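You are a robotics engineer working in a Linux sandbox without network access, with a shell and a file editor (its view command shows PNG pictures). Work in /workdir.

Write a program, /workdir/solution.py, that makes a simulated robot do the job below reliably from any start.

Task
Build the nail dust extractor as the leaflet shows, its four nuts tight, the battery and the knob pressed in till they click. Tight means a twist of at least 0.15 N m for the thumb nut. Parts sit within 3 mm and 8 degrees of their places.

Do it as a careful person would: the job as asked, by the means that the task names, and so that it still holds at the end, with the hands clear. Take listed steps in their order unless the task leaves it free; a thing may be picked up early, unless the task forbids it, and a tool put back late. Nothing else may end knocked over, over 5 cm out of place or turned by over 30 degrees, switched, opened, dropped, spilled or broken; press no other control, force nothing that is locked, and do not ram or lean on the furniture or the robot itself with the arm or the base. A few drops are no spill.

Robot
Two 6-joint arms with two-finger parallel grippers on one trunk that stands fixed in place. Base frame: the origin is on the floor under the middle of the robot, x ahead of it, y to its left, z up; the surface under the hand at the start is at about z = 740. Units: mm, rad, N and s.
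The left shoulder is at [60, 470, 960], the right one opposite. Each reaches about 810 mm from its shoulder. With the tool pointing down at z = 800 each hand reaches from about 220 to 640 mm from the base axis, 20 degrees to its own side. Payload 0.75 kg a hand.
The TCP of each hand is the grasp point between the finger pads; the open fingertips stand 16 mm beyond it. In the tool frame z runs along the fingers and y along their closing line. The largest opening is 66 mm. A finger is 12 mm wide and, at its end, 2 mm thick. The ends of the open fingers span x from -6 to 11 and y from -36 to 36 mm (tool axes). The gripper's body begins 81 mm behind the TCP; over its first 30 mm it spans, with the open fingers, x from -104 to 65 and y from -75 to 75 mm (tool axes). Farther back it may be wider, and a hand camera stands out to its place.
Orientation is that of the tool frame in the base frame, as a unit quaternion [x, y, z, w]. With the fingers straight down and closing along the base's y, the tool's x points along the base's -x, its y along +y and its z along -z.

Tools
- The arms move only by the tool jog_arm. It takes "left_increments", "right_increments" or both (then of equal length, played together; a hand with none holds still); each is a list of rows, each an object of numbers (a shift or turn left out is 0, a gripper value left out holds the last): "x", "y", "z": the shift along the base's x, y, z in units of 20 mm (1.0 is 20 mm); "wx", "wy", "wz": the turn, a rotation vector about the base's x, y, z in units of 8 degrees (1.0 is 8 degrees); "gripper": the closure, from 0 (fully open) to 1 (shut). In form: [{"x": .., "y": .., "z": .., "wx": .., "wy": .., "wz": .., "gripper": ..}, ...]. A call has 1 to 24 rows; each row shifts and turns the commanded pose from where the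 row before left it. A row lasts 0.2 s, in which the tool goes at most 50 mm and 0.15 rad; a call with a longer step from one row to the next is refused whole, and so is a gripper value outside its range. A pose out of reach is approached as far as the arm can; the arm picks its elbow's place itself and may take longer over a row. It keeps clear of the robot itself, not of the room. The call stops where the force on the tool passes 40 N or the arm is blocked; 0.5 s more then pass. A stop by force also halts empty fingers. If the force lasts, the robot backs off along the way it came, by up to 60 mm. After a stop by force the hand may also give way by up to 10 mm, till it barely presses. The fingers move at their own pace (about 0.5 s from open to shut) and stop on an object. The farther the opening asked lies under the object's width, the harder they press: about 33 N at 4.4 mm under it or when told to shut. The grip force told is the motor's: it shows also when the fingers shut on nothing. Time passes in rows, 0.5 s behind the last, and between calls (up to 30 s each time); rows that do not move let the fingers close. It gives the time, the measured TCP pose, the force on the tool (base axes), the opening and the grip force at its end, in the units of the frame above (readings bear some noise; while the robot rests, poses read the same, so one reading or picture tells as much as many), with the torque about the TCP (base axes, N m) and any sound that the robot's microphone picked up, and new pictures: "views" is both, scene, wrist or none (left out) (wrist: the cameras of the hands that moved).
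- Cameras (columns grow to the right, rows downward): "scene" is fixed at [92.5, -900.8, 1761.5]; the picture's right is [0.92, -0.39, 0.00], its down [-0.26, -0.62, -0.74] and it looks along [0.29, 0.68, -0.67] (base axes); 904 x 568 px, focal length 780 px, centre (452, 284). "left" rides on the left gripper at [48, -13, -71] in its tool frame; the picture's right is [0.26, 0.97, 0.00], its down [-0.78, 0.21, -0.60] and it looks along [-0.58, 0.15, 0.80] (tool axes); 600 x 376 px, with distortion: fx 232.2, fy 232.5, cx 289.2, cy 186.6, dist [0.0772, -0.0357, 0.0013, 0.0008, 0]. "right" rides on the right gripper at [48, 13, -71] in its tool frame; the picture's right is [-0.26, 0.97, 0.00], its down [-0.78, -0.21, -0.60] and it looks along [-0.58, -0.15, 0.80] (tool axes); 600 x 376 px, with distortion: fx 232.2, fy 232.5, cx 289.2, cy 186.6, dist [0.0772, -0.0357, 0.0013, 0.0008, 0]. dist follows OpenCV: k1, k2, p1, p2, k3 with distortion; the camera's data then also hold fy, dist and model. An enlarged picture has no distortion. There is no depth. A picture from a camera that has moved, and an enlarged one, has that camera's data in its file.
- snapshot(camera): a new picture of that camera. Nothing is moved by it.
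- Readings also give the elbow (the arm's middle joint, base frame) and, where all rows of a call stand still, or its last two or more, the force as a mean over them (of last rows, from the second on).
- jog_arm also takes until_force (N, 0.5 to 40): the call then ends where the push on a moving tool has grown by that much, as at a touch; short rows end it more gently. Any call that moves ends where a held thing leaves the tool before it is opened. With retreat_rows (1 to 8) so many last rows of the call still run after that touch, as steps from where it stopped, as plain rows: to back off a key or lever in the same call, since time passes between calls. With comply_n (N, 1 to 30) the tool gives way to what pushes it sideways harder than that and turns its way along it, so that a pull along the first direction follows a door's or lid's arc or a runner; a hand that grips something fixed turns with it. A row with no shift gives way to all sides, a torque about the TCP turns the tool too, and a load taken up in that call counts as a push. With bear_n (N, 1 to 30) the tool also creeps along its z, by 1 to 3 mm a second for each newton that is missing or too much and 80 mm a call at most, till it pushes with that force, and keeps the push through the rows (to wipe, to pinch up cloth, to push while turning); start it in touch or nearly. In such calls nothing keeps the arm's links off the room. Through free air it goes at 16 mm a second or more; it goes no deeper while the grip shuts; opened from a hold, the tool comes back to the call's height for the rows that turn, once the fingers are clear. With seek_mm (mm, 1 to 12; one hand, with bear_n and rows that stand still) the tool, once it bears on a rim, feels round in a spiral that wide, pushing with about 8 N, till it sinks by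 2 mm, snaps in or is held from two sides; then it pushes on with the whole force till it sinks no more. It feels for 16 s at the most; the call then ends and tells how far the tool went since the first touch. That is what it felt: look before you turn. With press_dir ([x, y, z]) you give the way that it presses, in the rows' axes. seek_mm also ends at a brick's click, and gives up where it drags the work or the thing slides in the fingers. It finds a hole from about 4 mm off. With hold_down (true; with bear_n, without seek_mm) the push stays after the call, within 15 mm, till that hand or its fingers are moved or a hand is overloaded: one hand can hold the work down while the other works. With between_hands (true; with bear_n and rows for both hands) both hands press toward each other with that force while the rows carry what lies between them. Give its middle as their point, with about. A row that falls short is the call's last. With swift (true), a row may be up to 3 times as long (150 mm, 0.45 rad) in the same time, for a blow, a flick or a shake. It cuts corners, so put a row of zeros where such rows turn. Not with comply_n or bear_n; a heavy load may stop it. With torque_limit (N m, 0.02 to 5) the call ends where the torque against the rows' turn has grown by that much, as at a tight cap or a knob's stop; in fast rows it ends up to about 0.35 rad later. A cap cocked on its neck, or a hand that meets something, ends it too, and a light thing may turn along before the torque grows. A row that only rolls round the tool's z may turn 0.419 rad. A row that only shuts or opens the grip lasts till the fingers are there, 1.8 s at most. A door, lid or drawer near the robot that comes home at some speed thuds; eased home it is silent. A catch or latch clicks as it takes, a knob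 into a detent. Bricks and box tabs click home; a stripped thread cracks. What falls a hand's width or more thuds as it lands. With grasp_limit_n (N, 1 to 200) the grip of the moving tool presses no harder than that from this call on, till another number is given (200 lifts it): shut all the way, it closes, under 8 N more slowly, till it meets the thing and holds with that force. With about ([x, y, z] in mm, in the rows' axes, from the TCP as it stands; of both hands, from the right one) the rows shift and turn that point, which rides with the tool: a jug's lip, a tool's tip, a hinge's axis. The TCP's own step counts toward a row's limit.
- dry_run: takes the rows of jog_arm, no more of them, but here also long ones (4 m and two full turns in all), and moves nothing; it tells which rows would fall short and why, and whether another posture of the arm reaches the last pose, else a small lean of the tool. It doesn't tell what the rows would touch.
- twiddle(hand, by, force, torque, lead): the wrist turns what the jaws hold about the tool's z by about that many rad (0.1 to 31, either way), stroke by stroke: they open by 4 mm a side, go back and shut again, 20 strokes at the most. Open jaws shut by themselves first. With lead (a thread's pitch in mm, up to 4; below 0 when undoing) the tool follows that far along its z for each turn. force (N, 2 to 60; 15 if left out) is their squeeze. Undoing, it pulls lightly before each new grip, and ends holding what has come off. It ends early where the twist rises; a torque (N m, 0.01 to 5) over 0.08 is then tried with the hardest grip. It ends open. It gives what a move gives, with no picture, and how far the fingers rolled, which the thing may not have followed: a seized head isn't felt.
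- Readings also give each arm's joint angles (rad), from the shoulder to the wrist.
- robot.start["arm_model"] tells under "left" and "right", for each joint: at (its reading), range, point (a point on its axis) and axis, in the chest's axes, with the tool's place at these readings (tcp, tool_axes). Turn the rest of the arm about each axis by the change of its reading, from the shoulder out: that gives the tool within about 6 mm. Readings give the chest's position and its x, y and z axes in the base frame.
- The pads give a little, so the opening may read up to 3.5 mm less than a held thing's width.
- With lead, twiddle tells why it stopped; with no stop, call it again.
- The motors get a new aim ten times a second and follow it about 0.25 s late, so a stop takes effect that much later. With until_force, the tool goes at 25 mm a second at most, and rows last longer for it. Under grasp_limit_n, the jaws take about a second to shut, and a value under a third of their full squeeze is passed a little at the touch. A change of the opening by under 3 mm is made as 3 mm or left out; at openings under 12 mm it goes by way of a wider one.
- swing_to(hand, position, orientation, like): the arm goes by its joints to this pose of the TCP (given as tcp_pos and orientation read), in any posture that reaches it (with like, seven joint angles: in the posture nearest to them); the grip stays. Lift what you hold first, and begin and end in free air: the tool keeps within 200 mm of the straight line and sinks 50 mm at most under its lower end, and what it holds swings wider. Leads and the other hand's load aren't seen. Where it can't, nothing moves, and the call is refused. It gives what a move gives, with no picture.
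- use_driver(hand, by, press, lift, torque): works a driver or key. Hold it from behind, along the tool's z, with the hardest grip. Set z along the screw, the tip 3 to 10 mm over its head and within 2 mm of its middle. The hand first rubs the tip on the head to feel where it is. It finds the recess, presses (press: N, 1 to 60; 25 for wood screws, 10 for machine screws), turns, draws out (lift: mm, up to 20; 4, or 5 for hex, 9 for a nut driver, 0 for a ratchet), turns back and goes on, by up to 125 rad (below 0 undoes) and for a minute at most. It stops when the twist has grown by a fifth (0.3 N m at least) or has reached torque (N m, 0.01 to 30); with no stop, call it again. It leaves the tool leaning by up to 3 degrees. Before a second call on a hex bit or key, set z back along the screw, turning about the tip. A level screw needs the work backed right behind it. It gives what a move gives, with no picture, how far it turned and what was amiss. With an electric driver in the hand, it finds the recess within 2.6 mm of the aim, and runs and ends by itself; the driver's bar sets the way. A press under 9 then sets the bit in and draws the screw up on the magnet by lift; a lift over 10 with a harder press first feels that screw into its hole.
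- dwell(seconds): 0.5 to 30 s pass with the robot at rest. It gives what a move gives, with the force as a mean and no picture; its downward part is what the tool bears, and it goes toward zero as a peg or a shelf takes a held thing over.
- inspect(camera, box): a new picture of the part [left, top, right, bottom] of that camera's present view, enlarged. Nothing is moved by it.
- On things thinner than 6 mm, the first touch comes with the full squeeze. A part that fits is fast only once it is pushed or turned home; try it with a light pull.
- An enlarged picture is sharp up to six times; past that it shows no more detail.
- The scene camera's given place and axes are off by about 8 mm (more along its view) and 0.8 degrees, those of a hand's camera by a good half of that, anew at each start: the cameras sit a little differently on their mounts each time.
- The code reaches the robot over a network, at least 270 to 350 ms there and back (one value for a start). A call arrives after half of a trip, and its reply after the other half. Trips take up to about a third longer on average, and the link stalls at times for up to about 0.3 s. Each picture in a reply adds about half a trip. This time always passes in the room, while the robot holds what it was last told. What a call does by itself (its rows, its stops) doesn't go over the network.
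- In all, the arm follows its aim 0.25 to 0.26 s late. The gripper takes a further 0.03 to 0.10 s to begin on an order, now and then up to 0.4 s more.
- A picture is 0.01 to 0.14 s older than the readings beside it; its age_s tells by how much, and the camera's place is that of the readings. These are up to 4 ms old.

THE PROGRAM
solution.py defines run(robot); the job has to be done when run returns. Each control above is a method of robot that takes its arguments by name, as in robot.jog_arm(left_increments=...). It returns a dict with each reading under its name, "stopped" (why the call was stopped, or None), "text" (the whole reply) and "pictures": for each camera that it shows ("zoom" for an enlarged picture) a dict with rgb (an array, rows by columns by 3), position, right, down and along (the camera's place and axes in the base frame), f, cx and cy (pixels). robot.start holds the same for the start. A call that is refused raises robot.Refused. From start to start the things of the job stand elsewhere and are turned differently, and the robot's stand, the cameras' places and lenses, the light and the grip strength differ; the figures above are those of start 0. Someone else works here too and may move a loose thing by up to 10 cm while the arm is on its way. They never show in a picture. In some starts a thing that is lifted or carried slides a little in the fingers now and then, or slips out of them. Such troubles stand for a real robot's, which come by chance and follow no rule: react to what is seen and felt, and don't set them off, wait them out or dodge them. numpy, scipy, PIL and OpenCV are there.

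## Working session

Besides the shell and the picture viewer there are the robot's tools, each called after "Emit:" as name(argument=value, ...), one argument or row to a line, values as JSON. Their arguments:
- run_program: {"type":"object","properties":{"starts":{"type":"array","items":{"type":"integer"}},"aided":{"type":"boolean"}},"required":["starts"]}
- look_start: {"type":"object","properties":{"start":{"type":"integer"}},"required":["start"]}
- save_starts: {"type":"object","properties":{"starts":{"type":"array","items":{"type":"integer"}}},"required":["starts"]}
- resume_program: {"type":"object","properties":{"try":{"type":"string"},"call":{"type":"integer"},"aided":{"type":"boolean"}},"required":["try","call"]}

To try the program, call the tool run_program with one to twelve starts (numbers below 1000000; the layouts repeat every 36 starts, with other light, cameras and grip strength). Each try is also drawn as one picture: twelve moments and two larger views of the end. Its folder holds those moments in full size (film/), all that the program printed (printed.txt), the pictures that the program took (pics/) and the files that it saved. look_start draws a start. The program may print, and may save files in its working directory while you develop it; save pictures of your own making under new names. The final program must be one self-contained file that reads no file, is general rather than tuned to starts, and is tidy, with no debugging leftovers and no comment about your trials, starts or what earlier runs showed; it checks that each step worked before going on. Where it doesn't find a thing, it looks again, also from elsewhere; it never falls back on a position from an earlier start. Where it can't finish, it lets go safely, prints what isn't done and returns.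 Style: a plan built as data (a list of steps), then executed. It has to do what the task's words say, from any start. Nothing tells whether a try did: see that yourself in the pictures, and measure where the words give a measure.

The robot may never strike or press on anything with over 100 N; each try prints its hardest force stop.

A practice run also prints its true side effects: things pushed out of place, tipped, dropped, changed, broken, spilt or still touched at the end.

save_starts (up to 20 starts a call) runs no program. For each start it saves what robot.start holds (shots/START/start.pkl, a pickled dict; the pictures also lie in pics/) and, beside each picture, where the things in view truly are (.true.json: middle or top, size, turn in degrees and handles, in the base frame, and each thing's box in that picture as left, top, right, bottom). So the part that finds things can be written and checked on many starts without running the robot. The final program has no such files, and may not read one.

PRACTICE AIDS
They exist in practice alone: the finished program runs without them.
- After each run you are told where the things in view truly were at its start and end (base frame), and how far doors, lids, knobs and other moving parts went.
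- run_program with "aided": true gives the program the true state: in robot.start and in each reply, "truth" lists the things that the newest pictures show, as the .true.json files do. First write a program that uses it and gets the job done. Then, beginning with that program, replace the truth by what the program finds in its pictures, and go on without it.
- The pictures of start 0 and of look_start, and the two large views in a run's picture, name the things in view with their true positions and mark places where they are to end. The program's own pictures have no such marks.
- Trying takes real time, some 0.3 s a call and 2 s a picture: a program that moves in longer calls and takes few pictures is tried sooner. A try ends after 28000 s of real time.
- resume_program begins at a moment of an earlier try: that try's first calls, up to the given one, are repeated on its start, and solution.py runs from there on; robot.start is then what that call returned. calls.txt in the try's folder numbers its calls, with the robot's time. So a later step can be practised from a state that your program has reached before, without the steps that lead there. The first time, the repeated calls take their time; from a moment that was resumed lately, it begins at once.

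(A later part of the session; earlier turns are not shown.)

```bash
cd /workdir && cat src/a_geometry.py src/b_arm.py
```

```text
import contextlib
import copy
import functools
import itertools

import cv2
import numpy as np
from scipy.spatial import ConvexHull
from scipy.spatial.transform import Rotation

TABLE = 740.0
UP = np.array([0.0, 0.0, 1.0])


# ---------------------------------------------------------------- geometry

def spin(vector):
    """Rotation matrix of a rotation vector."""
    return cv2.Rodrigues(np.array(vector, float))[0]


def unspin(matrix):
    """Rotation vector of a rotation matrix."""
    axis = np.array([matrix[2, 1] - matrix[1, 2], matrix[0, 2] - matrix[2, 0], matrix[1, 0] - matrix[0, 1]]) / 2
    sine, cosine = np.linalg.norm(axis), (np.trace(matrix) - 1) / 2
    if cosine < -0.99:
        return Rotation.from_matrix(matrix).as_rotvec()
    return axis * (np.arctan2(sine, cosine) / sine if sine > 1e-9 else 1.0)


def pose(place=(0, 0, 0), axes=None):
    result = np.eye(4)
    result[:3, 3] = place
    if axes is not None:
        result[:3, :3] = axes
    return result


def flat(place, yaw=0.0):
    return pose(place, spin([0, 0, yaw]))


def inverse(a):
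    return pose(-a[:3, :3].T @ a[:3, 3], a[:3, :3].T)


def carry(a, points):
    return np.asarray(points) @ a[:3, :3].T + a[:3, 3]


def shifted(a, shift):
    return pose(shift) @ a


def raised(a, height):
    return shifted(a, height * UP)


def nudged(a, twist, pivot):
    """The pose a, turned by twist[3:] about the pivot and shifted by twist[:3]."""
    turn = spin(twist[3:])
    return pose(pivot - turn @ pivot + twist[:3], turn) @ a


def twist_between(a, b, pivot):
    """The twist about the pivot that takes pose a to pose b."""
    change = b @ inverse(a)
    return np.r_[carry(change, pivot) - pivot, unspin(change[:3, :3])]


def blend(a, b, t):
    turn = unspin(b[:3, :3] @ a[:3, :3].T)
    return pose(a[:3, 3] + t * (b[:3, 3] - a[:3, 3]), spin(t * turn) @ a[:3, :3])


def line_of(a, b, step, turn_step=0.1):
    """Poses along the straight way from a to b, without a."""
    twist = twist_between(a, b, a[:3, 3])
    count = int(max(np.linalg.norm(twist[:3]) / step, np.linalg.norm(twist[3:]) / turn_step)) + 1
    return [blend(a, b, (i + 1) / count) for i in range(count)]


def hand_pose(place, yaw=0.0, lean=0.0):
    """Fingers down, closing across the heading yaw, their tips swung towards that heading by lean."""
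    return pose(place, spin([0, 0, yaw]) @ spin([0, -lean, 0]) @ np.diag([-1.0, 1.0, -1.0]))


def yaw_of(a):
    return np.arctan2(a[1, 0], a[0, 0])


def tilt_of(a):
    return np.arccos(np.clip(a[2, 2], -1, 1))


def is_upright(a):
    return tilt_of(a) < 0.38


def is_level(a):
    return abs(a[2, 2]) > 0.93


def wrapped(angle):
    return (angle + np.pi) % (2 * np.pi) - np.pi


def unit(vector):
    return np.asarray(vector, float) / (np.linalg.norm(vector) + 1e-12)


def heading(vector):
    return np.arctan2(vector[1], vector[0])


def spread(shift, turn):
    """Covariance of a twist with these deviations (mm, degrees), one for all axes or one for each."""
    return np.diag(np.r_[np.broadcast_to(shift, 3), np.radians(np.broadcast_to(turn, 3))] ** 2)


def moved_spread(covariance, offset):
    """A twist's covariance, told about a pivot that lies at this offset from its own."""
    lever = np.eye(6)
    lever[:3, 3:] = np.cross(np.eye(3), offset).T
    return lever @ covariance @ lever.T


def grid(middle, half_x, half_y, step):
    x, y = np.meshgrid(np.arange(-half_x, half_x + 0.1, step), np.arange(-half_y, half_y + 0.1, step))
    return np.c_[x.ravel(), y.ravel(), 0 * x.ravel()] + middle


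def compass(count):
    """So many level unit vectors, evenly spread."""
    angles = np.arange(count) * 2 * np.pi / count
    return np.c_[np.cos(angles), np.sin(angles), 0 * angles]


class Solid:
    """A convex body."""

    def __init__(self, corners):
        self.corners = np.array(corners, float)
        planes = np.unique(ConvexHull(self.corners).equations.round(5), axis=0)
        self.normals, self.levels = planes[:, :3].T, planes[:, 3]

    def distance(self, points):
        return (points @ self.normals + self.levels).max(-1)

    def hides(self, points, eye, grown):
        here, there = points @ self.normals + self.levels - grown, eye @ self.normals + self.levels - grown
        crossing = here / np.where(here == there, 1e-9, here - there)
        enter, leave = np.where(here > 0, crossing, 0).max(-1), np.where(there > 0, crossing, 1).min(-1)
        return (enter < leave) & ~((here > 0) & (there > 0)).any(-1)

    def skin(self, step):
        """Points on its surface, about a step apart."""
        points = []
        for a, b, c in self.corners[ConvexHull(self.corners).simplices]:
            count = int(max(np.linalg.norm([b - a, c - a, c - b], axis=1)) / step * 2) + 1
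            points += [a + (i * (b - a) + j * (c - a)) / count for i in range(count + 1) for j in range(count + 1 - i)]
        points = np.array(points)
        return np.vstack([self.corners, points[np.unique(np.floor(points / step), axis=0, return_index=True)[1]]])


def box(xs, ys, zs):
    return Solid(list(itertools.product(xs, ys, zs)))


class Trouble(Exception):
    """Something that didn't work."""


# ---------------------------------------------------------------- arms

class Chain:
    """Kinematics of one arm: waist, shoulder, elbow, forearm roll, wrist pitch and wrist roll."""
    AXES = np.eye(3)[[2, 1, 1, 2, 1, 2]]
    LINKS = np.array([[0, 0, 0], [59.55, 0, 300], [0, 0, 300], [0, 0, 0], [0, 0, 0], [0, 0, 199.7]])

    def __init__(self, model, chest):
        self.shoulder = carry(chest, model["point"][1])
        self.base = chest[:3, :3]

    def forward(self, q, jacobian=False):
        turn, place = self.base, self.shoulder
        axes, points = np.empty((6, 3)), np.empty((6, 3))
        for j in range(6):
            axes[j], points[j] = turn @ self.AXES[j], place
            turn = turn @ spin(self.AXES[j] * q[j])
            place = place + turn @ self.LINKS[j]
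        if jacobian:
            return pose(place, turn), np.vstack([np.cross(axes, place - points).T, axes.T])
        return pose(place, turn)

    def wrist(self, tool):
        """The wrist's place, from the shoulder."""
        return (carry(tool, -self.LINKS[5]) - self.shoulder) @ self.base

    def solve(self, tool):
        """The elbow-up joint angles for a pose; None where there are none."""
        wrist = self.wrist(tool)
        upper, fore, stretch = np.linalg.norm([self.LINKS[1], self.LINKS[2], wrist], axis=1)
        cosine = (stretch ** 2 - upper ** 2 - fore ** 2) / (2 * upper * fore)
        if abs(cosine) > 1:
            return None
        bend, crank = np.arccos(cosine), np.arctan2(*self.LINKS[1, [0, 2]])
        pitch = np.arctan2(np.hypot(*wrist[:2]), wrist[2]) - np.arctan2(fore * np.sin(bend), upper + fore * cosine)
        rest = (self.base @ spin([0, 0, heading(wrist)]) @ spin([0, pitch + bend, 0])).T @ tool[:3, :3]
        return np.array([heading(wrist), pitch - crank, bend + crank,
                         heading(rest[:, 2]), tilt_of(rest), np.arctan2(rest[2, 1], -rest[2, 0])])


def finger_corners(side):
    """Cuts through a shut finger from its tip to its root, in the tool frame."""
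    cuts = [(16, (-1, 9), (0, 1.5)), (-34, (-20, 19), (4.3, 23)), (-50, (-26, 28), (5.8, 26.3)), (-81, (-20, 20), (7, 26.5))]
    return [(x, side * y, z) for z, xs, ys in cuts for x in xs for y in ys]


FINGERS = {side: [Solid(finger_corners(side)[:8]), Solid(finger_corners(side)[4:])] for side in (1, -1)}
FINGER_SKIN = Solid(finger_corners(1)).skin(5)
BODY_SKIN = np.vstack([solid.skin(14) for solid in (
    box((-30, 30), (-76, 76), (-110, -81)),
    Solid([(x, y, z) for x, z in ((55, -59), (67, -72), (57, -86), (42, -72)) for y in (-24, 24)]),
    Solid([(x, y, z) for x, z in ((-104, -81), (-118, -112), (-75, -146), (-66, -100)) for y in (-24, 24)]))]
    + [box((-32, 32), (-35, 35), (-225, -130)).corners])
FINGERTIP = np.array([4.0, 0, 16])


def hand_skin(gap):
    finger = FINGER_SKIN + [0, gap / 2, 0]
    return np.vstack([finger, finger * [1, -1, 1], BODY_SKIN])


class Arm:
    """One arm with its hand. All poses that it takes and gives are true ones, as far as it is calibrated."""
    LOWEST, HIGHEST = np.array([-1.5, -1.0, 0.4, -1.5, 0.3, -2.95]), np.array([1.5, 1.2, 2.8, 1.5, 2.12, 2.95])
    STIFFNESS = np.array([200, 270, 230, 60, 90, 20])  # N m per rad

    def __init__(self, robot, side):
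        start = robot.start
        self.robot, self.side, self.reply = robot, side, start
        self.chain = Chain(start["arm_model"][side], pose(start["chest position"], np.transpose(start["chest axes"])))
        self.lens = start["pictures"][side]
        self.nominal_mount = inverse(self.read_pose()) @ camera_pose(self.lens)
        self.offsets, self.mount, self.slack = np.zeros(6), np.eye(4), 7.0
        self.command, self.aim = self.read_pose(), self.angles
        self.way, self.trim = np.zeros(6), np.zeros(6)
        self.load, self.grip, self.width = None, None, 0.0
        self.adrift, self.clicked = True, False

    def reading(self, name):
        return self.reply[self.side + "_" + name]

    def read_pose(self):
        return pose(self.reading("tcp_pos"), Rotation.from_quat(self.reading("orientation")).as_matrix())

    @property
    def angles(self):
        return self.chain.solve(self.read_pose())

    @property
    def tool(self):
        return self.chain.forward(self.angles + self.offsets)

    @property
    def target(self):
        """The pose that the tool was last sent to."""
        return self.chain.forward(self.aim + self.offsets)

    @property
    def error(self):
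        """The twist from where the tool is to where it was sent."""
        tool = self.tool
        return twist_between(tool, self.target, tool[:3, 3])

    @property
    def gap(self):
        return self.reading("finger_gap")

    @property
    def push(self):
        """The downward force, less the joints' friction on the way down."""
        return self.reading("ft_force")[2] - 3.5

    @property
    def twist(self):
        """The torque against a clockwise turn about the upright, as the wrist's roll tells it."""
        axis = self.read_pose()[:3, 2]
        return np.dot(self.reading("ft_torque"), axis) / axis[2]

    def posture(self, tool):
        """Motor angles that bring the tool to a pose; None if it is out of reach."""
        q = self.chain.solve(tool)
        if q is None:
            return None
        q = q - self.offsets
        return q if (q > self.LOWEST).all() and (q < self.HIGHEST).all() else None

    def reachable(self, tool):
        q = self.posture(tool)
        if q is None:
            raise Trouble("the way is out of the %s arm's reach" % self.side)
        return q

    def lifted(self, tool, level, reach):
        """The pose raised to a level, and drawn in till the wrist is within this reach."""
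        tool = raised(tool, max(0, level - tool[2, 3]))
        wrist = self.chain.wrist(tool)
        excess = np.hypot(*wrist[:2]) - np.sqrt(reach ** 2 - wrist[2] ** 2)
        return shifted(tool, -max(0, excess) * self.chain.base @ unit(wrist * [1, 1, 0]))

    def skin(self):
        """Points on the hand and on what it holds, in the tool frame."""
        points = hand_skin(self.gap)
        return points if self.load is None else np.vstack([points, carry(self.grip, self.load.kind.skin)])

    def send(self, commands, **options):
        """Plays these commanded poses as rows."""
        rows = []
        for goal in commands:
            for target in line_of(self.command, goal, 48, 0.14):
                twist = twist_between(self.command, target, self.command[:3, 3])
                values = np.r_[twist[:3] / 20, twist[3:] / np.radians(8)]
                rows.append(dict(zip(("x", "y", "z", "wx", "wy", "wz"), values.tolist())))
                self.command = target
        for first in range(0, len(rows), 24):
            self.jog(rows[first:first + 24], **options)

    def jog(self, rows, **options):
        self.reply = self.robot.jog_arm(**{self.side + "_increments": rows}, **options)
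        self.clicked |= any(sound in str(self.reply.get("heard")) for sound in ("snap", "click"))
        if self.reply["stopped"]:
            self.command, self.aim, self.adrift = self.read_pose(), self.angles, True
            raise Stopped(self.reply["stopped"])

    def lead(self, q):
        """By how much each joint has to be led for its sag and for its friction, the way it last went."""
        out = np.hypot(*self.chain.wrist(self.chain.forward(q))[:2])
        sag, friction = np.array([[0, 2.5 - 0.061 * out, -6, 0, 0, 0], [2, 9.7 + 0.0234 * out, 8, 2, 1, 3]])
        return (sag + self.way * friction) / 1000

    def command_for(self, q):
        self.way = np.clip(self.way + (q - self.aim) / 0.0015, -1, 1)
        self.aim = q
        return self.chain.forward(q + self.lead(q) + self.trim)

    def play(self, postures, hold=1):
        commands = [self.command_for(q) for q in postures]
        self.send(commands + commands[-1:] * hold)

    def follow(self, poses, hold=1):
        self.play([self.reachable(tool) for tool in poses], hold)

    def slide(self, goal, step=20.0):
        """A straight move."""
        self.follow(line_of(self.target, goal, step))

    def correct(self, gain, height=True):
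        """Trims the next moves by the present error. The wrist takes up the level part, as it has the least friction."""
        joints, axes = ([1, 3, 4, 5], [0, 1, 2, 5]) if height else ([3, 4, 5], [0, 1, 5])
        jacobian = self.chain.forward(self.angles + self.offsets, True)[1]
        self.trim[joints] += gain * np.linalg.solve(jacobian[np.ix_(axes, joints)], self.error[axes])
        most = np.array([0, 0.04, 0, 0.07, 0.04, 0.07])
        self.trim = np.clip(self.trim, -most, most)

    def descend(self, goal, tolerance=0.7):
        """Comes down to a pose through what should be free air, more exactly with each stage."""
        height = self.target[2, 3] - goal[2, 3]
        stages = [stage for stage in (28, 14, 9, 5, 2) if stage < height - 3]
        for stage in stages + [0]:
            self.slide(raised(goal, stage), 6)
            if self.push > 10:
                raise Trouble("something is in the way of the %s hand" % self.side)
            if stage:
                self.correct(0.85 if stage == stages[0] else 0.5, stage > 3)
        for _ in range(5):
            error = self.error
            if np.hypot(*error[:2]) > tolerance or abs(error[5]) > tolerance / 75:
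                self.correct(0.6, False)
                self.play([self.aim], 0)

    def sink(self, height, step, force):
        """Goes straight down step by step; tells whether it got to the height before it pushed with the force."""
        while self.tool[2, 3] > height:
            if self.push > force or self.error[2] < -8 - 2 * force:
                return False
            self.follow([raised(self.target, -min(step, max(1, self.tool[2, 3] - height + 0.5)))])
        return True

    def drag(self, shift):
        """Moves the hand by a shift against a load, which makes the soft arm lag."""
        goal = self.tool[:3, 3] + shift
        while (goal - self.tool[:3, 3]) @ unit(shift) > 2:
            if np.linalg.norm(self.error[:3]) > 40:
                raise Trouble("the %s hand's load doesn't slide" % self.side)
            rest = goal - self.tool[:3, 3]
            self.slide(shifted(self.target, np.r_[min(12, np.linalg.norm(rest)) * unit(rest[:2]), 0.5 * rest[2]]), 4)
        self.slide(pose(self.tool[:3, 3], self.target[:3, :3]), 4)

    def bear(self, force):
        """Pushes straight down with the fingertips, from the height that they have got to."""
        self.aim = self.reachable(raised(self.target, -max(0, self.error[2])))
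        tool, jacobian = self.chain.forward(self.aim + self.offsets, True)
        torques = -force * np.r_[UP, np.cross(tool[:3, :3] @ FINGERTIP, UP)] @ jacobian / 1000
        self.send([self.chain.forward(self.aim + self.lead(self.aim) + self.trim + torques / self.STIFFNESS)] * 2)

    def rise(self, height):
        """Goes straight up, by as much of this height as the reach allows."""
        start = raised(self.target, max(0, -self.error[2]))
        poses = itertools.takewhile(lambda tool: self.posture(tool) is not None, line_of(start, raised(start, height), 7))
        self.play([self.posture(tool) for tool in poses] or [self.aim])

    def relieve(self):
        """Ends the push without lifting."""
        q = self.posture(raised(self.target, max(0, -self.error[2])))
        self.aim = self.aim if q is None else q
        self.play([self.aim], 0)

    def anchor(self):
        """Makes the commanded pose known exactly. Free air only."""
        goal = self.chain.forward(self.aim + self.lead(self.aim))
        self.reply = self.robot.swing_to(hand=self.side, position=goal[:3, 3].tolist(),
                                         orientation=Rotation.from_matrix(goal[:3, :3]).as_quat().tolist(),
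                                         like=list(self.reading("joint angles")))
        self.command, self.adrift = goal, False

    def open_to(self, gap, **options):
        self.jog([{"gripper": float(np.clip(1 - gap / 66, 0, 1))}], **options)

    def camera(self, tool):
        return tool @ self.nominal_mount @ self.mount

    def view_of(self, picture):
        q = self.chain.solve(camera_pose(picture) @ inverse(self.nominal_mount))
        tool = self.chain.forward(q + self.offsets)
        view = View(picture, self.camera(tool))
        view.tool, view.angles = tool, q
        view.covers = [(solid, tool @ pose([0, side * self.gap / 2, 0]), self.slack)
                       for side in (1, -1) for solid in FINGERS[side]]
        view.load, view.grip = self.load, self.grip
        return view

    def look(self):
        return self.view_of(self.robot.snapshot(camera=self.side)["pictures"][self.side])

    def zoom(self, points, margin=6):
        """An enlarged picture of the place that these points span."""
        pixels = View(self.lens, self.camera(self.tool)).project(np.asarray(points, float))
        size = np.array(self.lens["rgb"].shape[1::-1])
        low, high = np.clip(pixels.min(0) - margin, 0, size - 30), np.clip(pixels.max(0) + margin, 30, size)
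        box_ = [int(value) for value in (*low, *np.maximum(high, low + 30))]
        return self.view_of(self.robot.inspect(camera=self.side, box=box_)["pictures"]["zoom"])


class Stopped(Trouble):
    """A move that the robot cut short."""
```

```bash
cd /workdir && cat src/c_vision.py
```

```text
# ---------------------------------------------------------------- pictures

LIGHT = np.array([1, 1, 1]) / 3
BLUE, TEAL, GREEN = np.array([-0.7, 0, 0.7]), np.array([-0.9, 0.45, 0.45]), np.array([-0.5, 1, -0.5])
RED, YELLOW = np.array([1.6, -0.8, -0.8]), np.array([2.0, 2.0, -4.0])


def camera_pose(picture):
    axes = np.column_stack([picture["right"], picture["down"], picture["along"]])
    return pose(picture["position"], Rotation.from_matrix(axes).as_matrix())


class View:
    """A picture with the place that it was taken from, and the solids that stand in its way."""

    def __init__(self, picture, place):
        self.rgb, self.pose = picture["rgb"], place
        self.height, self.width = self.rgb.shape[:2]
        self.focal = np.array([picture["f"], picture.get("fy", picture["f"])])
        self.centre = np.array([picture["cx"], picture["cy"]]) - 0.5
        self.lens = np.array(picture["dist"], float) if "dist" in picture else None
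        self.tone = np.log(self.rgb.astype(np.float32) + 12)
        self.tool, self.angles, self.covers, self.tinted = None, None, [], True

    @property
    def eye(self):
        return self.pose[:3, 3]

    def depth(self, points):
        return (points - self.eye) @ self.pose[:3, 2]

    def project(self, points):
        local = (points - self.eye) @ self.pose[:3, :3]
        ray = local[..., :2] / np.maximum(local[..., 2:], 1)
        if self.lens is not None:
            k1, k2, p1, p2 = self.lens[:4]
            x, y = ray[..., 0], ray[..., 1]
            r = np.minimum(x * x + y * y, 2.2)
            gain = 1 + k1 * r + k2 * r * r
            ray = np.stack([x * gain + 2 * p1 * x * y + p2 * (r + 2 * x * x),
                            y * gain + p1 * (r + 2 * y * y) + 2 * p2 * x * y], -1)
        return ray * self.focal + self.centre

    def rays(self, pixels):
        ray = (np.reshape(pixels, (-1, 1, 2)) - self.centre) / self.focal
        if self.lens is not None:
            ray = cv2.undistortPoints(ray, np.eye(3), self.lens)
        return np.c_[ray.reshape(-1, 2), np.ones(len(ray))] @ self.pose[:3, :3].T

    def on_level(self, pixels, z):
        rays = self.rays(pixels)
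        return self.eye + rays * ((z - self.eye[2]) / np.minimum(rays[:, 2:], -1e-3))

    def sample(self, image, pixels):
        pixels = pixels.astype(np.float32)
        return cv2.remap(image, pixels[..., 0], pixels[..., 1], cv2.INTER_LINEAR, borderMode=cv2.BORDER_REPLICATE)

    def frames(self, pixels):
        x, y = pixels[..., 0], pixels[..., 1]
        return (x > 2) & (x < self.width - 3) & (y > 2) & (y < self.height - 3)

    def shows(self, points):
        """Which points lie in the picture with nothing in front of them."""
        shown = self.frames(self.project(points)) & (self.depth(points) > 20)
        for solid, place, grown in self.covers:
            back = inverse(place)
            shown &= ~solid.hides(carry(back, points), carry(back, self.eye), grown)
        return shown

    def behind(self, solids):
        """The same view, with these placed solids known to stand in its way."""
        view = copy.copy(self)
        view.covers = self.covers + [(solid, place, 1.0) for solid, place in solids]
        return view

    def table_mask(self):
        """Which pixels show the table, or what stands on it."""
        pixels = np.stack(np.meshgrid(np.arange(3, self.width, 4), np.arange(3, self.height, 4)), -1)
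        shown = self.shows(self.on_level(pixels, TABLE + 20)).reshape(pixels.shape[:2]).astype(np.uint8)
        return cv2.resize(shown, (self.width, self.height), interpolation=cv2.INTER_NEAREST)

    def patches(self):
        """The colour's name, the middle pixel and the area (square mm) of each coloured patch."""
        tone, table = cv2.GaussianBlur(self.tone, (0, 0), 1.0), self.table_mask() > 0
        light, hues = tone.mean(-1), -np.diff(tone, axis=-1)
        bright = table & (light >= np.percentile(light[table], 60)) & (light < 5.55) & (np.abs(hues).max(-1) < 0.12)
        red, yellow = np.moveaxis(hues - (np.median(hues[bright], 0) if bright.any() else 0), -1, 0)
        dark = light < np.percentile(light[table], 80) - 0.95
        yellower = yellow - cv2.morphologyEx(yellow, cv2.MORPH_OPEN, np.ones((21, 21), np.uint8))
        masks = {"blue": (red < -0.2) & (yellow < -0.19), "teal": (red < -0.2) & (np.abs(yellow) < 0.15),
                 "copper": (red > 0.1) & (yellow > 0.025) & ~dark, "pink": (red > 0.18) & (yellow < 0.01) & ~dark,
                 "cream": (yellower > 0.042) & (yellow > 0.03) & (np.abs(red - 0.02) < 0.05) & ~dark,
                 "black": cv2.morphologyEx(np.uint8(dark), cv2.MORPH_OPEN, np.ones((11, 11), np.uint8)) > 0}
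        for colour, mask in masks.items():
            _, _, sizes, middles = cv2.connectedComponentsWithStats(np.uint8(mask & table))
            for count, middle in zip(sizes[1:, 4], middles[1:]):
                a, b, c = self.on_level(middle + np.array([[0, 0], [1, 0], [0, 1]]), TABLE + 12)
                yield colour, middle, count * np.linalg.norm(np.cross(b - a, c - a))

    def edge_maps(self, slack):
        """For each of eight directions, how strong an edge runs within slack pixels."""
        tone = cv2.GaussianBlur(self.tone, (0, 0), 0.9)
        dx, dy = cv2.Sobel(tone, cv2.CV_32F, 1, 0) / 4, cv2.Sobel(tone, cv2.CV_32F, 0, 1) / 4
        steps = np.array([contrast(dx * x + dy * y) for x, y, _ in compass(16)[:8].astype(np.float32)])
        steps *= steps > 0.9 * steps.max(0)
        disc = cv2.getStructuringElement(cv2.MORPH_ELLIPSE, (2 * slack + 1,) * 2)
        return np.array([cv2.GaussianBlur(cv2.dilate(s * s / (s * s + 0.005), disc), (0, 0), slack * 0.7) for s in steps])


def contrast(step):
    """Size of a step in log colour, with a change of hue counted more than one of brightness."""
    grey = step.mean(-1)
    return np.sqrt(grey ** 2 + 2 * ((step - grey[..., None]) ** 2).sum(-1))


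def edge_rows(points, along, towards=(0, 0, 0), tint=(0, 0, 0)):
    """Edge points with their direction, one of their sides, and the tint that this side has more of (if known)."""
    return np.hstack([np.broadcast_to(column, (len(points), 3)) for column in (points, along, towards, tint)])


class Shape:
    """The edges of a part in its own frame, and its solids."""

    def __init__(self, step=None, solids=()):
        self.step = step
        self.edges = self.near_edges = np.zeros((0, 12))
        self.solids, self.drums, self.blocks = list(solids), [], []

    def points_between(self, a, b):
        a, b = np.array(a, float), np.array(b, float)
        count = max(2, int(np.linalg.norm(b - a) / self.step))
        return a + (np.arange(count)[:, None] + 0.5) / count * (b - a), unit(b - a)

    def line(self, a, b, *side):
        self.edges = np.vstack([self.edges, edge_rows(*self.points_between(a, b), *side)])

    def rectangle(self, xs, ys, z, tint=(0, 0, 0), corner=0.0):
        """The inside has more of the tint."""
        for x, inwards in zip(xs, (1, -1)):
            self.line((x, ys[0] + corner, z), (x, ys[1] - corner, z), (inwards, 0, 0), tint)
        for y, inwards in zip(ys, (1, -1)):
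            self.line((xs[0] + corner, y, z), (xs[1] - corner, y, z), (0, inwards, 0), tint)

    def rim(self, x, y, z, radius, tint):
        out = compass(max(12, int(2 * np.pi * radius / self.step)))
        return edge_rows([x, y, z] + radius * out, np.cross(UP, out), -out, tint)

    def circle(self, x, y, z, radius, tint=(0, 0, 0)):
        self.edges = np.vstack([self.edges, self.rim(x, y, z, radius, tint)])

    def lips(self, *rectangle):
        """The inner edges of a rim, which are sharp only where one looks over the rim."""
        count = len(self.edges)
        self.rectangle(*rectangle)
        self.edges, self.near_edges = self.edges[:count], self.edges[count:]

    def drum(self, x, y, radius, heights, tint=None):
        """An upright cylinder; without a tint, only its flanks count as edges."""
        self.drums.append((x, y, radius, heights, tint))
        self.solids.append(Solid([[x, y, z] + radius * out for z in np.subtract(heights, (0, 0.5)) for out in compass(12)]))

    def block(self, half_x, half_y, heights, rounding, corner, tint, levels=(-1, 1)):
        """A box whose level edges and upright corners are rounded; levels tells if its foot and its top count."""
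        half = np.array([half_x, half_y, (heights[1] - heights[0]) / 2])
        self.blocks.append((np.mean(heights) * UP, half, (rounding, rounding, corner), tint, levels))
        self.solids.append(box((-half_x, half_x), (-half_y, half_y), np.subtract(heights, (0, 0.5))))

    def drum_outline(self, eye, x, y, radius, heights, tint):
        away = np.r_[eye[:2] - [x, y], 0]
        ratio = radius / (np.linalg.norm(away) + 1e-9)
        for side in (1, -1) if ratio < 0.7 else ():
            out = unit(away) * ratio + side * np.cross(UP, unit(away)) * np.sqrt(1 - ratio ** 2)
            ends = [[x, y, z] + radius * out for z in heights]
            yield edge_rows(*self.points_between(*ends), -out, (0, 0, 0) if tint is None else tint)
        for z, outwards in zip(heights, (-1, 1)) if tint is not None else ():
            rows = self.rim(x, y, z, radius, tint)
            flank_seen = ((eye - rows[:, :3]) * rows[:, 6:9]).sum(1) < 0
            yield rows[flank_seen != ((eye[2] - z) * outwards > 0)]

    def block_outline(self, eye, middle, half, roundings, tint, levels):
        for axis, others in enumerate(([1, 2], [0, 2], [0, 1])):
            along, rounding = np.eye(3)[axis], roundings[axis]
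            length = half[axis] - roundings[2 if axis < 2 else 0]
            for signs in itertools.product((1, -1), levels if axis < 2 else (1, -1)):
                corner = np.zeros(3)
                corner[others] = (half[others] - rounding) * signs
                sight = (eye - middle - corner) * (1 - along)
                out = unit(np.cross(along, sight))
                out = out * np.sign(out @ corner) + sight * rounding / (sight @ sight)
                if (out[others] * signs > 0).all():
                    ends = [middle + corner + rounding * out + end * length * along for end in (-1, 1)]
                    yield edge_rows(*self.points_between(*ends), -out, tint)

    def visible(self, eye):
        """The edge rows that can be seen from the eye."""
        near = self.near_edges[((eye - self.near_edges[:, :3]) * self.near_edges[:, 6:9]).sum(1) < 0.05 * eye[2]]
        edges = np.vstack([self.edges, near, *(rows for drum in self.drums for rows in self.drum_outline(eye, *drum))])
        for solid in self.solids:
            edges = edges[~solid.hides(edges[:, :3], eye, -0.3)]
        return np.vstack([edges, *(rows for block in self.blocks for rows in self.block_outline(eye, *block))])


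def edge_pixels(view, shape, place):
    """Points, pixels, normals and tint steps of a shape's edges that the view shows."""
    edges = shape.visible(carry(inverse(place), view.eye))
    edges = edges[view.shows(carry(place, edges[:, :3]))]
    points = carry(place, edges[:, :3])
    pixels = view.project(points)
    along = view.project(points + 0.3 * edges[:, 3:6] @ place[:3, :3].T) - pixels
    normals = along[:, ::-1] * [-1, 1] / (np.linalg.norm(along, axis=1)[:, None] + 1e-9)
    towards = view.project(points + 0.3 * edges[:, 6:9] @ place[:3, :3].T) - pixels
    return points, pixels, normals, edges[:, 9:] * np.sign((towards * normals).sum(1))[:, None]


def edge_candidates(view, pixels, normals, tints, reach, stride):
    """Offsets and weights of the picture's edges along each normal."""
    offsets = np.arange(-reach - 2, reach + 3) * stride
    across = pixels[:, None] + normals[:, None] * offsets[None, :, None]
    along = (normals[:, ::-1] * [1, -1])[:, None]
    profile = sum(view.sample(view.tone, across + k * along) for k in (-3, -1.5, 0, 1.5, 3)) / 5
    step = profile[:, 2:] - profile[:, :-2]
    size = np.where(tints.any(1)[:, None] & view.tinted, (step * tints[:, None]).sum(2), contrast(step))
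    before, here, after = size[:, :-2], size[:, 1:-1], size[:, 2:]
    peak = (here > before) & (here >= after) & (here > 0) & view.frames(across[:, 2:-2])
    fraction = 0.5 * (before - after) / np.minimum(before - 2 * here + after, -1e-9)
    return offsets[2:-2] + peak * fraction * stride, peak * (here ** 2 / (here ** 2 + 0.06 ** 2)) ** 1.5


class Fit:
    """A shape's pose as its edges in some views tell it, given a guess and that guess's covariance."""
    WIDE, NEAR, FINE = (9, 7, 5, 3.5, 2.5, 1.7, 1.2, 1), (4, 3, 2, 1.4, 1), (2, 1.4, 1)

    def __init__(self, views, shape, guess, covariance, blurs=NEAR, start=None, stride=1.0):
        self.pose = guess if start is None else start
        pivot = guess[:3, 3]
        self.support, self.count, self.information = 0.0, 0, np.zeros((6, 6))
        prior = np.linalg.inv(covariance)
        for blur in np.multiply(blurs, stride):
            slopes, offsets, weights = [], [], []
            for view in views:
                points, pixels, normals, tints = edge_pixels(view, shape, self.pose)
                if len(points):
                    push = np.stack([((view.project(points + 0.05 * axis) - pixels) * normals).sum(1) / 0.05
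                                     for axis in np.eye(3)], 1)
                    slopes.append(np.c_[push, np.cross(points - pivot, push)])
                    found = edge_candidates(view, pixels, normals, tints, int(2.5 * blur / stride) + 2, stride)
                    offsets.append(found[0])
                    weights.append(found[1])
            if not slopes:
                self.support, self.count = 0.0, 0
                break
            slopes, offsets, weights = np.vstack(slopes), np.vstack(offsets), np.vstack(weights)
            so_far, twist = twist_between(guess, self.pose, pivot), np.zeros(6)
            for _ in range(4):
                likely = weights * np.exp(-0.5 * ((offsets - (slopes @ twist)[:, None]) / blur) ** 2)
                total = likely.sum(1)
                trust = 0.3 * total / (total + 0.15) / blur ** 2
                aim = (likely * offsets).sum(1) / (total + 1e-9)
                self.information = slopes.T @ (slopes * trust[:, None])
                twist = np.linalg.solve(self.information + prior, slopes.T @ (trust * aim) - prior @ so_far)
            self.pose = nudged(self.pose, twist, pivot)
            self.support, self.count = likely.max(1).sum(), len(likely)

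    @property
    def quality(self):
        return self.support / (self.count + 5)


def search(views, shape, places, yaws, keep=5, slack=2, stance=np.eye(4)):
    """The poses among these places and yaws at which the shape's edges best meet the pictures' edges, with scores."""
    scores, counts = np.zeros((2, len(yaws), len(places)))
    middle = places.mean(0)
    for view in views:
        maps, mask = view.edge_maps(slack), view.table_mask()
        for i, yaw in enumerate(yaws):
            turned = flat((0, 0, 0), yaw) @ stance
            edges = shape.visible(carry(inverse(turned), view.eye - middle))
            edges = edges[::len(edges) // 120 + 1]
            points = places[:, None] + carry(turned, edges[:, :3])
            pixels = view.project(points)
            along = view.project(points + edges[:, 3:6] @ turned[:3, :3].T) - pixels
            bins = np.rint(np.arctan2(along[..., 0], -along[..., 1]) * 8 / np.pi).astype(int) % 8
            framed = view.frames(pixels)
            x, y = (np.rint(pixels) * framed[..., None]).astype(int).transpose(2, 0, 1)
            shown = framed * mask[y, x]
            scores[i] += (maps[bins, y, x] * shown).mean(1)
            counts[i] += shown.mean(1)
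    scores /= counts + 0.3
    best = []
    for _ in range(keep):
        i, j = np.unravel_index(scores.argmax(), scores.shape)
        best.append((scores[i, j], flat(places[j], yaws[i]) @ stance))
        near = np.linalg.norm(places - places[j], axis=1) < 3 * shape.step
        scores[np.ix_(np.abs(wrapped(yaws - yaws[i])) < 0.2, near)] = -1
    return best
```

```bash
cd /workdir && cat src/d_parts.py src/e_calibration.py
```

```text
# ---------------------------------------------------------------- the parts (mm); each stands on its origin

WALL_TOP, FLOOR, DECK, POST_TOP = 77.7, 8.5, 46.1, 88.5
HOUSING_MIDDLE = np.array([25.0, -26.0, 0.0])
POSTS = [(52.5, 52.5), (52.5, -52.5), (-52.5, 52.5), (-52.5, -52.5)]


def housing_shape():
    """The origin is under the middle of the posts; x points to the back, y to the left."""
    s = Shape(4)
    s.rectangle((-81.9, 132.1), (-81.9, 81.9), WALL_TOP)
    s.rectangle((-78.2, 78.2), (-78.2, 78.2), WALL_TOP, -LIGHT)
    s.rectangle((-78.2, 78.2), (-78.2, 78.2), FLOOR)
    s.rectangle((-81.9, 132.1), (-134.1, -81.9), DECK)
    s.rectangle((25.1, 93.8), (-125.2, -90.6), DECK, -LIGHT)
    s.rectangle((25.1, 93.8), (-125.2, -90.6), DECK - 24.4)
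    s.line((-81.9, -134.1, 6), (132.1, -134.1, 6))
    s.line((-81.9, -134.1, 6), (-81.9, -81.9, 6))
    for y, top in ((-134.1, DECK), (-81.9, DECK), (81.9, WALL_TOP)):
        s.line((-81.9, y, 6), (-81.9, y, top))
    s.solids = [box(xs, ys, (0, top)) for xs, ys, top in (
        ((-82, -78), (-82, 82), WALL_TOP), ((78, 132), (-82, 82), WALL_TOP), ((-82, 132), (78, 82), WALL_TOP),
        ((-82, 132), (-82, -78), WALL_TOP), ((-82, 25), (-134, -80), DECK), ((94, 132), (-134, -80), DECK),
        ((-82, 132), (-134, -125.2), DECK), ((-82, 132), (-90.6, -80), DECK), ((-80, 80), (-80, 80), FLOOR))]
    for x, y in POSTS:
        s.drum(x, y, 2.35, (FLOOR + 3, POST_TOP - 2))
    for y in (50, -50):
        s.drum(105, y, 3.8, (WALL_TOP + 1, 86))
    s.drum(-42, -108, 2.85, (DECK + 1, 54))
    return s


def mat_shape(half_x, pins, rails):
    s = Shape(6)
    s.rectangle((-half_x, half_x), (-145, 145), 8, -LIGHT, 10)
    s.solids = [box((-half_x - 1, half_x + 1), (-146, 146), (0, 6))]
    s.solids += [box((x - 2.5, x + 2.5), (y - 2.5, y + 2.5), (6, 12)) for x, y in pins]
    s.solids += [box((-20, 130), (y - 4.5, y + 4.5), (6, 15.5)) for y in rails]
    return s


def wedge(front, back, half_width):
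    """The room that the leaflet takes, which leans back along x."""
    profile = (front, 0), (front + 148.5, 264), (back - 40, 264), (back, 0)
    return Solid([(x, y, z) for x, z in profile for y in (-half_width, half_width)])


def leaflet_shape():
    s, up = Shape(8, [wedge(0, 190, 211)]), np.array([0.49, 0, 0.87])
    for height in (0, 8, 96, 184, 272, 303):
        s.line(height * up + [0, -210, 0], height * up + [0, 210, 0])
    for y in (-210, -101.5, 0, 101.5, 210):
        s.line((0, y, 0), (303 if abs(y) > 200 else 272) * up + [0, y, 0])
    return s


def ring_shape(radius, tint):
    s = Shape(0.8)
    s.drum(0, 0, radius, (0.35, 9.45), tint)
    s.circle(0, 0, 9.2, 2.82, -LIGHT)
    return s


def nut_shape():
    s = Shape(1.2)
    s.drum(0, 0, 11.0, (4.2, 13.5), RED)
    s.circle(0, 0, 14, 3.5, -LIGHT)
    s.circle(0, 0, 14, 10.6)
    s.circle(0, 0, 0, 3.3, -LIGHT)
    return s


def knob_shape():
    s = Shape(1.2)
    s.drum(0, 0, 10.97, (0, 14.6), RED)
    s.circle(0, 0, 16, 9.6)
    s.circle(0, 0, 0, 3.3, -LIGHT)
    return s


def fan_shape():
    s = Shape(3)
    s.block(60, 60, (0, 25), 0.1, 6, -LIGHT)
    s.rectangle((-60, 60), (-60, 60), 25, corner=7)
    s.circle(0, 0, 25, 55.7)
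    s.circle(0, 0, 25.6, 14.1, LIGHT)
    for x, y in POSTS:
        s.circle(x, y, 24.3, 2.8, -LIGHT)
    return s


def frame_shape():
    """Its bar and its pockets run along x."""
    s = Shape(3)
    for side in (1, -1):
        s.line((side * 60, -44, 11.5), (side * 60, 44, 11.5))
        s.line((-40, side * 8.55, 11.5), (40, side * 8.55, 11.5), (0, -side, 0), LIGHT)
        s.line((-40, side * 45.4, 11.5), (40, side * 45.4, 11.5))
        for end in (1, -1):
            s.line((end * 41.5, side * 10, 11.5), (end * 41.5, side * 42, 11.5))
            s.line((end * 3, side * 12, 2), (end * 3, side * 40, 2), (-end, 0, 0), LIGHT)
            s.line((end * 36.1, side * 12, 2), (end * 36.1, side * 40, 2), (end, 0, 0), LIGHT)
        s.solids += [box((side * 41.5, side * 60), (-60, 60), (0, 11.4)), box((-42, 42), (side * 45, side * 47), (0, 11.4))]
    s.solids.append(box((-42, 42), (-8.5, 8.5), (0, 11.4)))
    for x, y in POSTS:
        s.drum(x, y, 6, (13, 22.6))
        s.circle(x, y, 23, 5.9, LIGHT)
        s.circle(x, y, 22.6, 2.8, -LIGHT)
    return s


def cassette_shape():
    s = Shape(2)
    s.block(40.65, 17.7, (0, 20), 0.5, 1.5, TEAL)
    s.lips((-39.2, 39.2), (-16.2, 16.2), 19.55, -TEAL, 2)
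    return s


def grille_shape():
    """Its slots run along x."""
    s = Shape(3)
    s.rectangle((-77.2, 77.2), (-77.2, 77.2), 1.3, corner=6)
    for y in range(-40, 41, 10):
        for xs in ((11.5, 60.6), (-60.6, -11.5)):
            s.rectangle(xs, (y - 2.3, y + 2.3), 1.3, -LIGHT, 1.3)
    for x, y in POSTS:
        s.circle(x, y, 1.3, 2.5, -LIGHT)
    s.drum(0, 0, 8, (1.5, 14.4), RED)
    s.solids.append(box((-77, 77), (-77, 77), (0, 1.3)))
    return s


def battery_shape():
    s = Shape(2)
    s.block(33.9, 16.8, (0, 42), 2.5, 2.5, -LIGHT)
    for x in (-7, 0, 7):
        s.rectangle((x - 2.5, x + 2.5), (-9.5, 9.5), 42, GREEN, 1)
    return s


def rest_shape():
    s = Shape(3)
    s.block(76.3, 23.2, (0, 12), 0.5, 8, RED, levels=(-1,))
    s.block(76.1, 23.1, (12, 30), 7.5, 7.5, RED, levels=(1,))
    for x in (50, -50):
        s.circle(x, 0, 0, 4.6, -LIGHT)
    return s


class Kind:
    """A sort of part.

    turns: in how many headings it fits (0: in any).
    hold: the width of what the fingers hold, and from which height to which they may hold it.
    squeeze: the force to hold it with. handle: it is held by something round.
    colour: the name of the colour that gives it away. topples: how many of its ways to lie are looked for.
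    """

    def __init__(self, name, shape, size, turns, hold, squeeze, colour, handle=False, topples=0):
        self.name, self.shape, self.size, self.turns = name, shape, np.array(size, float), turns
        self.width, self.lowest, self.highest = hold
        self.squeeze, self.colour, self.handle = squeeze, colour, handle or not turns
        self.middle = size[2] / 2 * UP
        self.radius = np.hypot(*size[:2]) / 2 if turns else size[0] / 2
        self.corners = np.vstack([solid.corners for solid in shape.solids])
        self.skin = Solid(self.corners).skin(max(6.0, self.radius / 5))
        falls = [(0, 0, 0), (0, np.pi / 2, 0), (0, np.pi, 0), (np.pi / 2, 0, 0)][:topples + 1]
        self.stances = [self.standing(spin(fall)) for fall in falls]
        self.leanings = [] if turns else [self.standing(spin([0, tilt, 0])) for tilt in (0.45, 0.95)]
        self.reversible = topples == 1

    def extent(self, direction):
        """Its size along a direction of its own frame."""
        if self.turns:
            return np.abs(direction) @ self.size
        return self.size[0] * np.hypot(*direction[:2]) + self.size[2] * abs(direction[2])

    def standing(self, turn):
        """Its pose when it lies turned so, with its middle over the origin."""
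        return pose(self.extent(turn[2]) / 2 * UP - turn @ self.middle, turn)

    def alike(self, place):
        """The poses that look like this one."""
        count = self.turns or 24
        return [place @ flat((0, 0, 0), i * 2 * np.pi / count) for i in range(count)]


DAMPER = Kind("damper", ring_shape(7.49, BLUE), (15, 15, 10), 0, (15, 1.8, 10), 14, "blue", topples=1)
SPACER = Kind("spacer", ring_shape(6.03, YELLOW), (12, 12, 10), 0, (12, 1.8, 10), 15, "cream", topples=1)
FAN = Kind("fan", fan_shape(), (120, 120, 25), 4, (40, 17, 25.6), 30, "black", handle=True)
FRAME = Kind("frame", frame_shape(), (120, 120, 23), 2, (17, 3.5, 11.5), 30, None)
CASSETTE = Kind("cassette", cassette_shape(), (81.3, 35.4, 20), 2, (35.4, 11.5, 20), 15, "teal", topples=3)
GRILLE = Kind("grille", grille_shape(), (154, 154, 15), 2, (16, 4, 15), 30, None, handle=True)
NUT = Kind("nut", nut_shape(), (22, 22, 14), 0, (22, 4.5, 14), 15, "copper", topples=2)
KNOB = Kind("knob", knob_shape(), (22, 22, 16), 0, (22, 5, 14.6), 20, "copper", topples=2)
BATTERY = Kind("battery", battery_shape(), (68, 34, 42), 2, (34, 33.5, 39.5), 30, "black", topples=3)
REST = Kind("wrist rest", rest_shape(), (152, 46, 30), 2, (46, 5, 24), 20, "pink", topples=3)
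HOUSING = housing_shape()
KIT = {REST: 1, CASSETTE: 2, FAN: 1, BATTERY: 1, GRILLE: 1, FRAME: 1, NUT: 4, KNOB: 1, DAMPER: 4, SPACER: 4}
PATCH_AREAS = {"blue": (60, 500), "cream": (50, 350), "copper": (70, 1000), "teal": (300, 5000),
               "pink": (1500, 15000), "black": (1200, 25000)}

# What surrounds the housing, from its middle: a wall and a shelf, where the leaflet may be, and where to look for props.
WALLS = Shape(solids=[box((-400, 600), (600, 700), (0, 800)), box((100, 600), (-900, -615), (0, 800))])
LEAFLET_ZONE = Shape(solids=[wedge(155, 480, 300)])
PINS = list(itertools.product((-66, -112), (-105.6, -35.2, 35.2, 105.6)))
PROPS = {"left mat": (mat_shape(135.5, PINS, ()), (-15, 300, 0), (72, 42)),
         "right mat": (mat_shape(143, (), (21.5, 96.5)), (-5, -295, 0), (72, 42)),
         "leaflet": (leaflet_shape(), (225, 0, 0), (60, 90))}
MATS = ["left mat", "right mat"]


class Thing:
    """A part that has been found."""

    def __init__(self, kind, place):
        self.kind, self.pose = kind, place
        self.seated, self.fast, self.turned = False, False, 0.0

    @property
    def middle(self):
        return carry(self.pose, self.kind.middle)


# ---------------------------------------------------------------- calibration

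class Calibration:
    """Finds each arm's joint offsets and camera mount from its views of things that lie flat and still."""
    ARM_DOUBT = np.r_[0.03, 0.03, 0.04, 0.06, 0.04, 0.05, [4.0] * 3, [0.005] * 3]

    def __init__(self, arms):
        self.arms = arms
        self.state = np.zeros(24)
        self.prior = self.state.copy()
        self.doubt = np.tile(self.ARM_DOUBT, 2)
        self.covariance = np.diag(self.doubt ** 2)
        self.marks, self.sightings = {}, []

    def add_mark(self, name, place):
        self.marks[name] = len(self.state)
        values = np.r_[place[:3, 3], yaw_of(place)]
        self.state, self.prior = np.r_[self.state, values], np.r_[self.prior, values]
        self.doubt = np.r_[self.doubt, 40, 40, 1.0, 0.2]
        self.solve(0)

    def mark(self, name, state=None):
        values = (self.state if state is None else state)[self.marks[name]:]
        return flat(values[:3], values[3])

    def seen_from(self, state, arm, angles, name):
        """The pose of a mark in the camera's frame."""
        values = state[12 * self.arms.index(arm):]
        camera = arm.chain.forward(angles + values[:6]) @ arm.nominal_mount @ pose(values[6:9], spin(values[9:12]))
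        return inverse(camera) @ self.mark(name, state)

    def miss(self, arm, angles, name, camera, place):
        """How far the model puts a mark from this place, and how that changes with the model."""
        def error(state):
            return twist_between(place, camera @ self.seen_from(state, arm, angles, name), place[:3, 3])
        now, slopes = error(self.state), np.zeros((6, len(self.state)))
        first = 12 * self.arms.index(arm)
        for i in [*range(first, first + 12), *range(self.marks[name], self.marks[name] + 4)]:
            slopes[:, i] = (error(self.state + 1e-5 * np.eye(len(self.state))[i]) - now) / 1e-5
        return now, slopes

    def expect(self, arm, view, name):
        """Where the view should show a mark, with the covariance of that."""
        place = self.mark(name)
        slopes = self.miss(arm, view.angles, name, view.pose, place)[1]
        return place, slopes @ self.covariance @ slopes.T + moved_spread(spread(1, 0.25), place[:3, 3] - view.eye)

    def add(self, arm, view, name, fit):
        floor = moved_spread(spread(0.25, 0.06), fit.pose[:3, 3] - view.eye) + spread(0.15, 0.06)
        covariance = np.linalg.inv(fit.information + np.linalg.inv(spread(100, 30))) * 4 + floor
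        self.sightings.append((arm, view.angles, name, view.pose, fit.pose, np.linalg.inv(covariance)))
        self.solve()

    def solve(self, rounds=3):
        self.misfits = []
        for i in range(rounds + 1):
            matrix, vector = np.diag(self.doubt ** -2.0), (self.prior - self.state) / self.doubt ** 2
            self.misfits = []
            for *sighting, weight in self.sightings:
                error, slopes = self.miss(*sighting)
                self.misfits.append(error @ weight @ error)
                weight = weight / (1 + (i > 0) * self.misfits[-1] / 20)
                matrix, vector = matrix + slopes.T @ weight @ slopes, vector - slopes.T @ weight @ error
            self.covariance = np.linalg.inv(matrix)
            if rounds:
                self.state = self.state + self.covariance @ vector
        for arm, values in zip(self.arms, self.state[:24].reshape(2, 12)):
            arm.offsets, arm.mount = values[:6].copy(), pose(values[6:9], spin(values[9:]))
```

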